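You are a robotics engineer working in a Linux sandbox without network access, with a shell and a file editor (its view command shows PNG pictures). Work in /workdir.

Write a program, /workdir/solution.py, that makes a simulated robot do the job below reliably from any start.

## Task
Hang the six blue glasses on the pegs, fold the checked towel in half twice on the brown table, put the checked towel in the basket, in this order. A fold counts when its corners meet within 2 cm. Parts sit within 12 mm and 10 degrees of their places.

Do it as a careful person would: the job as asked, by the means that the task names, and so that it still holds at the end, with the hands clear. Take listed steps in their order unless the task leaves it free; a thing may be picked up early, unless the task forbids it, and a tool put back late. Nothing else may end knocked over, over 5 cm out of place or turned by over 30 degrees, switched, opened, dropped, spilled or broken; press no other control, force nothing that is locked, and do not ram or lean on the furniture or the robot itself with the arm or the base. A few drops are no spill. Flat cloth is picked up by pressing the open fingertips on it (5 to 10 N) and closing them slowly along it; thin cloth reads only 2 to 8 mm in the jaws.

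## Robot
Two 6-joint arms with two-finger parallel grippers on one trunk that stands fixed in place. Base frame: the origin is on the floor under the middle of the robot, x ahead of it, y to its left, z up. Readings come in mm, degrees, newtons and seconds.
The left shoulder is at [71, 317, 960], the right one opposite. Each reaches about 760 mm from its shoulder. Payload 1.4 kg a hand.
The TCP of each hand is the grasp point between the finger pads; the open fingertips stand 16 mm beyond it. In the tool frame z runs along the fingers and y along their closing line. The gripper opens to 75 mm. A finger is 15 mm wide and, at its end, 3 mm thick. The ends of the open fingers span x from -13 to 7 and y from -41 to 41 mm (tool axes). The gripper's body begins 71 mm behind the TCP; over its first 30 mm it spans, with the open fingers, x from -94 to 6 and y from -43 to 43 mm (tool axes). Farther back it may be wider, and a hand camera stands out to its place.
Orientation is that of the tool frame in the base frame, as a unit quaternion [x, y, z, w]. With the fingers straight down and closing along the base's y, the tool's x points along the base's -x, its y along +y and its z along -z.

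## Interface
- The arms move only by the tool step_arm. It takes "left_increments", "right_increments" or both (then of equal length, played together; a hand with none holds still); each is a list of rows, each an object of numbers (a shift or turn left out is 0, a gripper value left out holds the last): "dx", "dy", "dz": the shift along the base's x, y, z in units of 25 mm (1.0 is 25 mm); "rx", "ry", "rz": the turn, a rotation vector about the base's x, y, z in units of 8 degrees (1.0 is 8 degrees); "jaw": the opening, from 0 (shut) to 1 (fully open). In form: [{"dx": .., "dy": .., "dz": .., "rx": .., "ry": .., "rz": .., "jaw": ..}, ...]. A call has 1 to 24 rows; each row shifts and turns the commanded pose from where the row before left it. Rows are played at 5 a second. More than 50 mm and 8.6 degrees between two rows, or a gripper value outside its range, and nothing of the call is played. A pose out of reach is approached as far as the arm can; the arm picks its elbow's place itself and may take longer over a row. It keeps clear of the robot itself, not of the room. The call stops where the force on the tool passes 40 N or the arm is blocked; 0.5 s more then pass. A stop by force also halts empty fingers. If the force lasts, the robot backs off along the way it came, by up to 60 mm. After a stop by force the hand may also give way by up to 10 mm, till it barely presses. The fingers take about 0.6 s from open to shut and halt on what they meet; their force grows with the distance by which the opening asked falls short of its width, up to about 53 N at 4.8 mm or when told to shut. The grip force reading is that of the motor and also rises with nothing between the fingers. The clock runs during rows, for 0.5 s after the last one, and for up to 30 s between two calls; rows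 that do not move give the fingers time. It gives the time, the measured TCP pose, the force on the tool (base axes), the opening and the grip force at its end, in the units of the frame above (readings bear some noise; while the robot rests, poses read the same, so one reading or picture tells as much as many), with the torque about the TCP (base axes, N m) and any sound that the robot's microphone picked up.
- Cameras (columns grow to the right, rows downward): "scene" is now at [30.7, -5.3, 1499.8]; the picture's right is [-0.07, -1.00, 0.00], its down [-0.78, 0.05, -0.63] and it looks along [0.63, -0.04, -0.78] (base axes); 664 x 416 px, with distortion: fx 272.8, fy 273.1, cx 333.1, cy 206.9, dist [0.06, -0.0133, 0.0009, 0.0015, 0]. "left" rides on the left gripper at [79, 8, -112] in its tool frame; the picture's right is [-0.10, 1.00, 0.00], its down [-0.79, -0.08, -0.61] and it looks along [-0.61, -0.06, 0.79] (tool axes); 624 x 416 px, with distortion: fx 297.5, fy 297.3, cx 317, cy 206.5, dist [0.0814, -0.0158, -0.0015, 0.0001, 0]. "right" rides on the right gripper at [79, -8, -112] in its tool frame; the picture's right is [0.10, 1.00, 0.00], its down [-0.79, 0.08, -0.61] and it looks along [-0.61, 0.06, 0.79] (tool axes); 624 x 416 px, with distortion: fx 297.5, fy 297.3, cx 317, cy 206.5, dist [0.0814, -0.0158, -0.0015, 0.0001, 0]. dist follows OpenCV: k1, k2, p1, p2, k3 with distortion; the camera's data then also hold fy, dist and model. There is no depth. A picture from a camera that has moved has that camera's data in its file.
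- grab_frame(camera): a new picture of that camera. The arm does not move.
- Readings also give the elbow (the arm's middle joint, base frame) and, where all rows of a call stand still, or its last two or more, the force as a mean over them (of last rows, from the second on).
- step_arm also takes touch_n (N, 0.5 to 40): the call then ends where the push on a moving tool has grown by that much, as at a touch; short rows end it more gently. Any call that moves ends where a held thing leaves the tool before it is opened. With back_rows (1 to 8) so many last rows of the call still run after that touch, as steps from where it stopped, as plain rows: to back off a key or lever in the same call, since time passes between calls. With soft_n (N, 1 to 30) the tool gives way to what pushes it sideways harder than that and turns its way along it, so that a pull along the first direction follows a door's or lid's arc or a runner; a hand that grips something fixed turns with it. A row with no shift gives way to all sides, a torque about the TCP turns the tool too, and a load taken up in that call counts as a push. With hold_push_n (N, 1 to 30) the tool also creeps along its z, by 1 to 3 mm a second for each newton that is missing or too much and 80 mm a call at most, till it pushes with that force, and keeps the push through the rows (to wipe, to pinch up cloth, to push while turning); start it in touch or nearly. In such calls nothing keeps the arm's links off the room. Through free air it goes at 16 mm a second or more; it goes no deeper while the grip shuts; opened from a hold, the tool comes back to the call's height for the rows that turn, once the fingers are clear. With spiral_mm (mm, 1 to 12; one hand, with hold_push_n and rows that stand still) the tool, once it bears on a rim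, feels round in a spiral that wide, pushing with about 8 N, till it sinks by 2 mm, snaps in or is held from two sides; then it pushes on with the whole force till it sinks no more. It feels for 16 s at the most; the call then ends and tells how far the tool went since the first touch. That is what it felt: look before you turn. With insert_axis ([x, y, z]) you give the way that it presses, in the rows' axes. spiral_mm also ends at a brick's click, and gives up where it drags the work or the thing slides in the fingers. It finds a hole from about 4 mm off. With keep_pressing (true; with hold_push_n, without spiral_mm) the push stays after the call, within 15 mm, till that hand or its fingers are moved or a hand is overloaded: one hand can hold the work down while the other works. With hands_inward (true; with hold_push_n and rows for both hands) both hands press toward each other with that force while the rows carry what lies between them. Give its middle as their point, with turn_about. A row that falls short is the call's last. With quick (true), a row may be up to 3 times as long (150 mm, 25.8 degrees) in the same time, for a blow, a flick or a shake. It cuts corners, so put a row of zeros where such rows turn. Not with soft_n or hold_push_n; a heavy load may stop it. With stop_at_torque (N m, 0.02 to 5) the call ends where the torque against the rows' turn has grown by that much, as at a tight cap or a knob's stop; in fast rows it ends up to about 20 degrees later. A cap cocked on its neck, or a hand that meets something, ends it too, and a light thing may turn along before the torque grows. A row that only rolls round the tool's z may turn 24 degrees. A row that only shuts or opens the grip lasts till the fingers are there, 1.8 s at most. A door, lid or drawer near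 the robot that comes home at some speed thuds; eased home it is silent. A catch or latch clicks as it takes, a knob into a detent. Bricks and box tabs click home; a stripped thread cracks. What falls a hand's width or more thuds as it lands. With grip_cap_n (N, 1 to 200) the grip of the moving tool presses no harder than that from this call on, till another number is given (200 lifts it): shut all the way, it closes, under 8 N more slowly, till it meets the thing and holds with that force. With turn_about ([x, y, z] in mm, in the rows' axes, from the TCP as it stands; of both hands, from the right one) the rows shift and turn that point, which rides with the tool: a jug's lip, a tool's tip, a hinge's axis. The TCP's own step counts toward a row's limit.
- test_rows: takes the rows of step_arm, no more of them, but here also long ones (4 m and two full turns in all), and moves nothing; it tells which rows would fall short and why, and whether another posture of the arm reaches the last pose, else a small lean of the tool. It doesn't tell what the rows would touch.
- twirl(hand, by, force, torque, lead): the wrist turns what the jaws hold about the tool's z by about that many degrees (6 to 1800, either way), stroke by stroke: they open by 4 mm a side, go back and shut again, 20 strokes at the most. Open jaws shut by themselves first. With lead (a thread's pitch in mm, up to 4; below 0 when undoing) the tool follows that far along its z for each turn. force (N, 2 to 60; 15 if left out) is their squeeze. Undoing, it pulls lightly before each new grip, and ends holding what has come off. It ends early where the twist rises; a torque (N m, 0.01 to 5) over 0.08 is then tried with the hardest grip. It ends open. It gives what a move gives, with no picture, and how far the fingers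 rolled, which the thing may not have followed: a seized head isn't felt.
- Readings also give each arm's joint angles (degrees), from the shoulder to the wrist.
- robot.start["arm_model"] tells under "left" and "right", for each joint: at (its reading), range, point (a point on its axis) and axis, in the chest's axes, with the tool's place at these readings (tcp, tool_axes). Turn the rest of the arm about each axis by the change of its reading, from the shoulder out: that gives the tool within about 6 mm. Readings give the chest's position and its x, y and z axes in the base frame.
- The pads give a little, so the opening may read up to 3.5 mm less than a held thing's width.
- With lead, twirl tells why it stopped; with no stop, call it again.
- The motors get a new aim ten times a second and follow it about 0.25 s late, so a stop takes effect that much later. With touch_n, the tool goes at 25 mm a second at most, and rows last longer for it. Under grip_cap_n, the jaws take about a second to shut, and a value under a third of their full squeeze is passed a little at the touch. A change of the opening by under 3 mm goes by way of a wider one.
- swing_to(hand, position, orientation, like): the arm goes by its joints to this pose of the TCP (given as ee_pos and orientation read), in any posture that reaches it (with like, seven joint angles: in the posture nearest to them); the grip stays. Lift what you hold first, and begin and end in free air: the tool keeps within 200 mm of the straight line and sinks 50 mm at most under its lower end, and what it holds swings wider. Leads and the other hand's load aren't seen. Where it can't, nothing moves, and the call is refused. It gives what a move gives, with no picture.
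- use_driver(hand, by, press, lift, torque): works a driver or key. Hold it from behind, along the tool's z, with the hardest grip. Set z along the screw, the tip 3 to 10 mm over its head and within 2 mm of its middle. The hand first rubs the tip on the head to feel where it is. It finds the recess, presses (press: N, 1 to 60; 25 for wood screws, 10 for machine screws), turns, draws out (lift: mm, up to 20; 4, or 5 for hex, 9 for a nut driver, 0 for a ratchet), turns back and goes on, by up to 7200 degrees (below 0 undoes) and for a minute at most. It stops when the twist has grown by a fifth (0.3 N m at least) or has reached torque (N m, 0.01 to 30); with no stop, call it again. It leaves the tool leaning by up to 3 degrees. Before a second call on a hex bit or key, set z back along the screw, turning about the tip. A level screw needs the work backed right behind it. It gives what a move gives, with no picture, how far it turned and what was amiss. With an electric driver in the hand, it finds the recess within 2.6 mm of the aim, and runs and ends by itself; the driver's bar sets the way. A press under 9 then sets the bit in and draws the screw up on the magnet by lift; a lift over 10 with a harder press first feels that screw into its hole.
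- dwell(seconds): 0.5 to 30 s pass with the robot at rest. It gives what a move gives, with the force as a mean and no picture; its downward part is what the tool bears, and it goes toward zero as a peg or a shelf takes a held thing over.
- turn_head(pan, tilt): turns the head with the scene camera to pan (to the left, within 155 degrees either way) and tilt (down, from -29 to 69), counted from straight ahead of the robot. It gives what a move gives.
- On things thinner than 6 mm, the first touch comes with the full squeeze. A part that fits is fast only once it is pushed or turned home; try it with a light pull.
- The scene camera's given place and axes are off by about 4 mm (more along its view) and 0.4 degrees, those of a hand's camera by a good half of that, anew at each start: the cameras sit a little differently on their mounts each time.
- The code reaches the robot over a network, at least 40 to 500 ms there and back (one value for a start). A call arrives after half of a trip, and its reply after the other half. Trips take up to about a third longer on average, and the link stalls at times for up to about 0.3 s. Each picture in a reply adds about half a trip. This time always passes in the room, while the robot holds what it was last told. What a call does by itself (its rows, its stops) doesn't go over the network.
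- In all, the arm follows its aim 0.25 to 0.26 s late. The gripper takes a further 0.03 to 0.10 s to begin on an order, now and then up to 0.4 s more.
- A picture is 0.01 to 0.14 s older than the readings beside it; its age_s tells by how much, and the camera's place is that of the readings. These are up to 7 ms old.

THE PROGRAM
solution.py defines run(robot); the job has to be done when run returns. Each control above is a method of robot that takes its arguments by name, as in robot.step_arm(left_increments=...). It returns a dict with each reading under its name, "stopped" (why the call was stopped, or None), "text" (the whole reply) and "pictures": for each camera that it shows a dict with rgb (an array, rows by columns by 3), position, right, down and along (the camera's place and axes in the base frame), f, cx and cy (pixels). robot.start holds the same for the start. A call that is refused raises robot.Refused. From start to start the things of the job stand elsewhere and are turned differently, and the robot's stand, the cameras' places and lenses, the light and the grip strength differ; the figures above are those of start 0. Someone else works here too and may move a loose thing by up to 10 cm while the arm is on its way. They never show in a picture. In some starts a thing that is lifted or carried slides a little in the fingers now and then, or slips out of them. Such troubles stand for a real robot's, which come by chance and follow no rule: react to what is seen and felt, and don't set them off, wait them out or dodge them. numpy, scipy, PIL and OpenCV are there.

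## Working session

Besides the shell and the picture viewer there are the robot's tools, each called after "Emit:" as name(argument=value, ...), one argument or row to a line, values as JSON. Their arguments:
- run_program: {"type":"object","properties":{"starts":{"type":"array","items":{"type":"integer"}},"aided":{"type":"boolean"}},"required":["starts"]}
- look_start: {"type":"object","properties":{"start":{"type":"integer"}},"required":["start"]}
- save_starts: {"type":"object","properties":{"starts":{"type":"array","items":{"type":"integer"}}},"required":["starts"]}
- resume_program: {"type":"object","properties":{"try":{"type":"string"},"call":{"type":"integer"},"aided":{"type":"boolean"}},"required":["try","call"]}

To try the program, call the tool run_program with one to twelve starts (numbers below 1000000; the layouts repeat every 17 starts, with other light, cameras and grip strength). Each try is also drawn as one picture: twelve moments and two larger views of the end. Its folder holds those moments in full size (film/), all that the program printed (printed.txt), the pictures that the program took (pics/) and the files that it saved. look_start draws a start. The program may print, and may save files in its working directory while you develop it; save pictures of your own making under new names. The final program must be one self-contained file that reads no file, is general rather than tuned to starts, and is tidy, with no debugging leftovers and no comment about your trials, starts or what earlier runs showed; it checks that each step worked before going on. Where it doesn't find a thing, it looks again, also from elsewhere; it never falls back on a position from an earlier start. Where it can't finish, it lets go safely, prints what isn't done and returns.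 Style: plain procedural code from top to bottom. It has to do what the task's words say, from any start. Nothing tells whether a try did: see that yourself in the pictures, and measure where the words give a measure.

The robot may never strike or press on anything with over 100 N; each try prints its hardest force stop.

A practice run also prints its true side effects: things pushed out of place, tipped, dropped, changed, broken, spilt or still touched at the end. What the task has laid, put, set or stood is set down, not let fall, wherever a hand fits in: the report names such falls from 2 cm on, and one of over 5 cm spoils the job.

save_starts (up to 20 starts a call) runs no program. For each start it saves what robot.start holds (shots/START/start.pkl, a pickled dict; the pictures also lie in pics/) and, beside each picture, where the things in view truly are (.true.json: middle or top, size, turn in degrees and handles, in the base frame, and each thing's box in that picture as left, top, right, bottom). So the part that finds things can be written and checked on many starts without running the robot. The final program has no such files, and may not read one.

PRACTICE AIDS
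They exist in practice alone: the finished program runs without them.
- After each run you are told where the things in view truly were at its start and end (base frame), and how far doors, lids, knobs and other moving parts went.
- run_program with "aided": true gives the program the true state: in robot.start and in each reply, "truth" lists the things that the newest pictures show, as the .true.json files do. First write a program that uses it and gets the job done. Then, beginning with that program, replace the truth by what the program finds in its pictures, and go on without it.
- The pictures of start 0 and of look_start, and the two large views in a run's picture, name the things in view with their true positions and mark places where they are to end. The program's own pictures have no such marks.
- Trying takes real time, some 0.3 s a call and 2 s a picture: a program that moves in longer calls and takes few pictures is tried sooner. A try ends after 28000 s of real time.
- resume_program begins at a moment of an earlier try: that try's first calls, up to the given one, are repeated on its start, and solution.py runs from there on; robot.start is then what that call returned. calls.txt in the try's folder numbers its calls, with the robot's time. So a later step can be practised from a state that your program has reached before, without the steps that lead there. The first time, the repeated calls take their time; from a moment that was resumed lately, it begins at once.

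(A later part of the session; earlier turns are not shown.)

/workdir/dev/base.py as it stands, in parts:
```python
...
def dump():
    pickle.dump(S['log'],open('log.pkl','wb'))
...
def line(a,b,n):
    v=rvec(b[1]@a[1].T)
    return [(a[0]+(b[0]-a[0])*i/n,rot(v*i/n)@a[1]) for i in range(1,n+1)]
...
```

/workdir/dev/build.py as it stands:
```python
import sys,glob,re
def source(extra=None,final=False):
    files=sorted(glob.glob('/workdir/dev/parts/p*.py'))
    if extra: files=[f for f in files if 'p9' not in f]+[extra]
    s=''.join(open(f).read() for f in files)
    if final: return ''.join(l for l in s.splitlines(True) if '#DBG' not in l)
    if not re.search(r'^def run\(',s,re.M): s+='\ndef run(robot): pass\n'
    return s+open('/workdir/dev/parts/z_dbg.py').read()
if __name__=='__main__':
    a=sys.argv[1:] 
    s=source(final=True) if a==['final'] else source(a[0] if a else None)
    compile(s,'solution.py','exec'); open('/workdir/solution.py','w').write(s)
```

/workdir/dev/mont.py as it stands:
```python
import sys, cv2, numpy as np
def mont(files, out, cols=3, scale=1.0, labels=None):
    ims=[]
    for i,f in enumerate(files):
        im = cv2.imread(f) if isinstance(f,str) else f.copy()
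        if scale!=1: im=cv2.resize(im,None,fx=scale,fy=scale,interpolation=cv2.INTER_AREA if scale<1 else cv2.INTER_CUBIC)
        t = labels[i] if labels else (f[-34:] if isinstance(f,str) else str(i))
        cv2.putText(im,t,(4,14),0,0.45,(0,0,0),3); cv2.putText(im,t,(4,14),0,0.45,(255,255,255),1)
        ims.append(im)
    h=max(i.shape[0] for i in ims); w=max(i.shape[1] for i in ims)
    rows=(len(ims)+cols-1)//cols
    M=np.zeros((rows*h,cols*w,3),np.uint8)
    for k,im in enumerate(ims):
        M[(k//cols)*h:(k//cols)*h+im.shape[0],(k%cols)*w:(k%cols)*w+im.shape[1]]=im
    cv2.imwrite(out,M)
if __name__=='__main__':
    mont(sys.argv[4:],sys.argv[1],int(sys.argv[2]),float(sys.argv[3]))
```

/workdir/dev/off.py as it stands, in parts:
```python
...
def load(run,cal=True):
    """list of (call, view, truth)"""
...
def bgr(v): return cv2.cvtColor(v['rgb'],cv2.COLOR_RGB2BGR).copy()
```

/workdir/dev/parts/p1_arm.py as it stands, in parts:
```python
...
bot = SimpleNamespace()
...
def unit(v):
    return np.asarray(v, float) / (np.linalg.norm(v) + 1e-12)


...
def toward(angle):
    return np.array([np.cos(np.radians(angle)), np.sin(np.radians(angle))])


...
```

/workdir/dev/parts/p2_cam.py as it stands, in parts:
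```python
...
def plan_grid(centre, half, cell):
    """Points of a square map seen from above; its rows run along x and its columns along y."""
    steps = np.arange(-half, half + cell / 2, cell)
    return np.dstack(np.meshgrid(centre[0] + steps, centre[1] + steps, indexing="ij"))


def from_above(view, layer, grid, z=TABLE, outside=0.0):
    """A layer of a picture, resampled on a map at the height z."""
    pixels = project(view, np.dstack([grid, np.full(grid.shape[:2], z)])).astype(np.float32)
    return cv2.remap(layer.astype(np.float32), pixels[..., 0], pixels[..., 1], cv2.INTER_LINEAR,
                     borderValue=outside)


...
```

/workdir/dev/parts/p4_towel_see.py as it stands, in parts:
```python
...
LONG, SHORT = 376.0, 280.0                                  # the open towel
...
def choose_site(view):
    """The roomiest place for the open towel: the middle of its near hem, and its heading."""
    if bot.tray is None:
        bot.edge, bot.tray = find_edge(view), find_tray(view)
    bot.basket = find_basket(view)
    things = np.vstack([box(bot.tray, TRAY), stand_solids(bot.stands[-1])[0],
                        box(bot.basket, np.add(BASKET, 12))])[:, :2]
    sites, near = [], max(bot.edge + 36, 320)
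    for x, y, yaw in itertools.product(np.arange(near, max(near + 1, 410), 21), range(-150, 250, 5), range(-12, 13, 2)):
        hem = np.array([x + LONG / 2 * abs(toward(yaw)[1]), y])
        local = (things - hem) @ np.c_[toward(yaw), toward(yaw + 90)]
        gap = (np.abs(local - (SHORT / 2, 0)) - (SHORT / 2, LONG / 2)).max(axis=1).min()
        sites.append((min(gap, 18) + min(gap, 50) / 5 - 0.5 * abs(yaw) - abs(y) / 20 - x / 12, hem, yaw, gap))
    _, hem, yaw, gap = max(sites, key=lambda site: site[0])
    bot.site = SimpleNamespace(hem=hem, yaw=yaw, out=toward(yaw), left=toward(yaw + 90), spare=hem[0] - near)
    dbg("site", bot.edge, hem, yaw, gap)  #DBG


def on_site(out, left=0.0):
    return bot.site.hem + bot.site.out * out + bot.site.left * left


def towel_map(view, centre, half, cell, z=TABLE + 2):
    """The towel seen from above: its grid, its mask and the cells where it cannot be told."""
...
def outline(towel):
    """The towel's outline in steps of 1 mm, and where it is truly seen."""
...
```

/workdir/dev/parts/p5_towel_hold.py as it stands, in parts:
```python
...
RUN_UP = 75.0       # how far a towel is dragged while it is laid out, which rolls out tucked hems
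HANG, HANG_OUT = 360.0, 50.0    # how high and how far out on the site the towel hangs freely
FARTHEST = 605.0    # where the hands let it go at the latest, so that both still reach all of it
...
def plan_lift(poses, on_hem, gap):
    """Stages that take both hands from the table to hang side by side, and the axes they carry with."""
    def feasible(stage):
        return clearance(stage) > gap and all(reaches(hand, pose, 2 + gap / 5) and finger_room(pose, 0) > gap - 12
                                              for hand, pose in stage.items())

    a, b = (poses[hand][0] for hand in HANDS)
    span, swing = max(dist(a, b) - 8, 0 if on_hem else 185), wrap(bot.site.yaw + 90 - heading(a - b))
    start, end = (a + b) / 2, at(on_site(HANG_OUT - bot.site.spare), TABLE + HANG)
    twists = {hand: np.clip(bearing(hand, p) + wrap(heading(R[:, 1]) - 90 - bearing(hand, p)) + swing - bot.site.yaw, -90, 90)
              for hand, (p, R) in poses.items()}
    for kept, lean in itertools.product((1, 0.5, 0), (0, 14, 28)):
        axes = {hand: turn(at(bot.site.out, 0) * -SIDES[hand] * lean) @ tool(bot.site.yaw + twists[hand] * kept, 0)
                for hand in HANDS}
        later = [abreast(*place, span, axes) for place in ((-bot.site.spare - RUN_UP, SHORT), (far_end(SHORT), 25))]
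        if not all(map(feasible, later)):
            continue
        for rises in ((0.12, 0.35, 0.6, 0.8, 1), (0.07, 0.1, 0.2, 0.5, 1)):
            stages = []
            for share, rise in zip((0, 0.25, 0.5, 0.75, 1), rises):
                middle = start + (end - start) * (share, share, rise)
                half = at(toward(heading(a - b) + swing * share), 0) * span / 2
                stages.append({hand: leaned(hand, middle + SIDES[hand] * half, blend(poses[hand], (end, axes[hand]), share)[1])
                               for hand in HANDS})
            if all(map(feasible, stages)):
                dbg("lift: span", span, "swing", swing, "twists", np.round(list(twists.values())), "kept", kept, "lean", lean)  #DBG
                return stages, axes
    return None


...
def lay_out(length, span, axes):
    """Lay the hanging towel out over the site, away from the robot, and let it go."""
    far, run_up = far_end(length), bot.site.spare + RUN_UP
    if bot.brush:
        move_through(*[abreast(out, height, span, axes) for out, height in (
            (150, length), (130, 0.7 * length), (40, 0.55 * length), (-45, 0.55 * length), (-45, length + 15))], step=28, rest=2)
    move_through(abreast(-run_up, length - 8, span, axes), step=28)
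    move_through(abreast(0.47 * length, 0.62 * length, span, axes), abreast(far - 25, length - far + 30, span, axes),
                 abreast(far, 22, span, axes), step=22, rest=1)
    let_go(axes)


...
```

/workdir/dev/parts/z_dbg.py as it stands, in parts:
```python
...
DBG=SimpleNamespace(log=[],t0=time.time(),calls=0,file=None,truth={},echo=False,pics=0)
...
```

```bash
cd /workdir/dev; ls ../shots | tr '\n' ' '; cat > t_lay.py <<'EOF'
from off import *
import re
DBG.echo=False
ims=[];labs=[]; seen={}
for d in sorted(glob.glob('/workdir/runs/01[013]_start*')):
    s=int(d.split('start')[1]); 
    if os.path.exists(d+'/mark_glasses.pkl') and os.path.exists(d+'/log.pkl'): seen[s%17]=d.split('/')[-1]
for k,run in sorted(seen.items()):
    c,keep=pickle.load(open(f'/workdir/runs/{run}/mark_glasses.pkl','rb'))[:2]
    v=[v for v in load(run) if v['name']=='scene' and v['call']>c][0]
    for n in('stands','tray','edge','tray_seen'): setattr(bot,n,keep.get(n))
    choose_site(v)
    g=plan_grid((520,30),480,3.0); im=from_above(v,bgr(v),g,752).astype(np.uint8)[::-1,::-1].copy()
    px=lambda q:(len(g)-1-(np.array(q)[...,:2]-g[0,0])/3.0)[...,::-1].astype(np.int32)
    cv2.polylines(im,[px([on_site(a,b) for a,b in((0,188),(280,188),(280,-188),(0,-188))])],True,(0,255,0))
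    for x in (300,400,500,600,700): cv2.line(im,px((x,510)).tolist(),px((x,490)).tolist(),(255,255,255))
    ims.append(im[40:-30]); labs.append(f'{k} e{bot.edge:.0f} {bot.site.hem.round()}')
mont(ims,'m1.png',5,1,labs)
EOF
python3 t_lay.py
```

```text
0 1 10 11 12 13 14 15 16 2 3 4 5 6 7 8 9 
```

View /workdir/dev/m1.png

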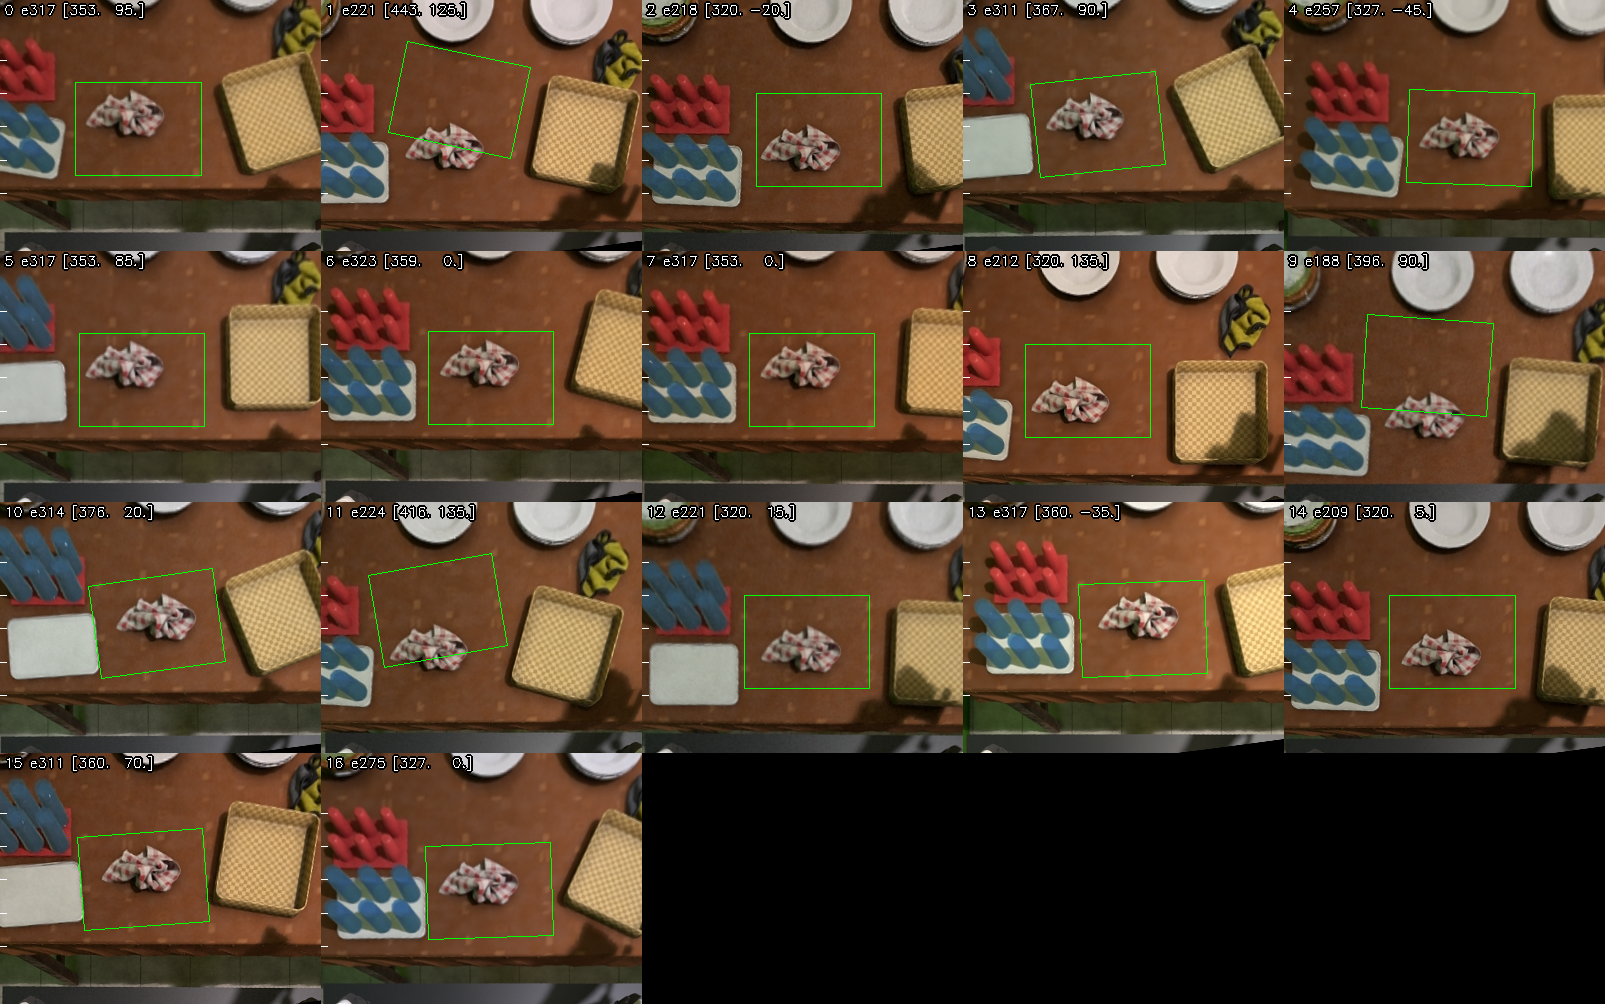

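```bash
cd /workdir/dev; python3 - <<'EOF'
p='parts/p4_towel_see.py'; s=open(p).read()
s=s.replace('''    for x, y, yaw in itertools.product(np.arange(near, max(near + 1, 410), 21), range(-150, 250, 5), range(-12, 13, 2)):
        hem = np.array([x + LONG / 2 * abs(toward(yaw)[1]), y])''','''    for y, yaw in itertools.product(range(-150, 250, 5), range(-8, 9, 2)):
        hem = np.array([near + LONG / 2 * abs(toward(yaw)[1]), y])''')
s=s.replace(''' - 0.5 * abs(yaw) - abs(y) / 20 - x / 12, hem''',''' - 1.2 * abs(yaw) - abs(y) / 20, hem''')
s=s.replace(''', spare=hem[0] - near)''',''')''')
open(p,'w').write(s)
p='parts/p5_towel_hold.py'; s=open(p).read()
s=s.replace('HANG_OUT - bot.site.spare','HANG_OUT').replace('-bot.site.spare - RUN_UP','-RUN_UP').replace('bot.site.spare + RUN_UP','RUN_UP')
open(p,'w').write(s)
EOF
cat > mkdata.py <<'EOF'
from off import *
import re
DBG.echo=False
D=[]
for d in sorted(sum([glob.glob(f'/workdir/runs/{a}_start*') for a in sys.argv[2:]],[])):
    if not(os.path.exists(d+'/mark_glasses.pkl') and os.path.exists(d+'/log.pkl')): continue
    run=d.split('/')[-1]; txt=open(d+'/log.txt').read()
    c,keep=pickle.load(open(d+'/mark_glasses.pkl','rb'))[:2]
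    k=0
    for v in load(run):
        if v['name']=='scene' and v['call']>c and re.search(r'\[%d\] look scene[^\n]*\n(tray[^\n]*\n)?basket'%v['call'],txt):
            if k==0:
                for n in('stands','tray','edge','tray_seen'): setattr(bot,n,keep.get(n))
                try: choose_site(v)
                except Miss: break
            t=towel_map(v,on_site(150),345,1.5); t.rgb=from_above(v,bgr(v),t.grid,752).astype(np.uint8); t.dye=t.dye.astype(np.float16); g0=t.grid[0,0]; t.grid=None
            D.append(dict(run=run,call=v['call'],k=k,t=t,centre=on_site(150),site=bot.site,edge=bot.edge,tray=bot.tray,basket=bot.basket,stands=bot.stands[-1:],truth=v['truth'].get('checked towel'))); k+=1
pickle.dump(D,open(sys.argv[1],'wb')); print(len(D))
EOF
time python3 mkdata.py data1.pkl 011 012 013
```

```text
195
real	0m43.679s
user	0m42.939s
sys	0m1.277s
```

```bash
cd /workdir/dev; cat > t_pol.py <<'EOF'
from off import *
DBG.echo=False
exec(open('pol.py').read())
D=pickle.load(open(sys.argv[1],'rb')); sel=eval('lambda d:'+sys.argv[2]); D=[d for d in D if sel(d)]
lo=int(sys.argv[3]) if len(sys.argv)>3 else 0
print(len(D)); ims=[];labs=[]
for d in D[lo:lo+48]:
    t=d['t']; t.grid=plan_grid(d['centre'],345,1.5); t.dye=t.dye.astype(np.float32)
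    for n in('site','edge','tray','basket','stands'): setattr(bot,n,d[n])
    if not t.mask.any(): continue
    im=t.rgb.copy(); px=lambda q:((np.array(q)[...,:2]-t.grid[0,0])/1.5)[...,::-1].astype(np.int32)
    cv2.polylines(im,[px(outline(t)[0])],True,(255,255,255))
    for i,c in enumerate(d['truth']['own_corners'] if d['truth'] else []): cv2.circle(im,px(c).tolist(),5,(255,255,0),2)
    for k,pair in enumerate(show(t)):
        for p in pair:
            cv2.circle(im,px(p.at).tolist(),7-2*k,[(0,255,0),(255,0,255),(0,0,255)][min(k,2)],-1); cv2.line(im,px(p.at-20*p.inward).tolist(),px(p.at+20*p.inward).tolist(),(0,0,0),2)
    m=np.argwhere(t.mask); c=np.clip((m.max(0)+m.min(0))//2,150,len(im)-150)
    ims.append(im[c[0]-140:c[0]+140,c[1]-150:c[1]+150][::-1,::-1].copy()); labs.append(f"{d['run'][9:]} {d['call']}")
mont(ims,'m1.png',8,0.68,labs)
EOF
cat > pol.py <<'EOF'
def end_place(towel, point, across):
    """Where to pinch near a point of the outline, and the line along which to close."""
    near = towel.mask & (np.linalg.norm(towel.grid - point, axis=2) < 55)
    inward = unit(towel.grid[near].mean(0) - point)
    angle = 360 * near.sum() * towel.cell ** 2 / (np.pi * 55 ** 2)
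    return SimpleNamespace(at=point + inward * np.interp(angle, (90, 150), (40, 28)), on_hem=True, depth=7,
                           inward=across if angle > 70 and inward @ across > 0.5 else inward)


def near_pair(towel):
    line = outline(towel)[0]
    def merit(angle):
        depth = line @ toward(bot.site.yaw + angle)
        return np.exp(-(depth - depth.min()) / 25).sum() * (1 - (angle / 130) ** 2)
    across = toward(bot.site.yaw + max(range(-60, 61, 3), key=merit))
    along = np.array([-across[1], across[0]])
    return [end_place(towel, line[(line @ (side * along - across)).argmax()], across) for side in (1, -1)]
def show(t): return [near_pair(t)]
EOF
python3 t_pol.py data1.pkl "d['k']>0 and d['run'][:3]=='013'"
```

```text
76
```

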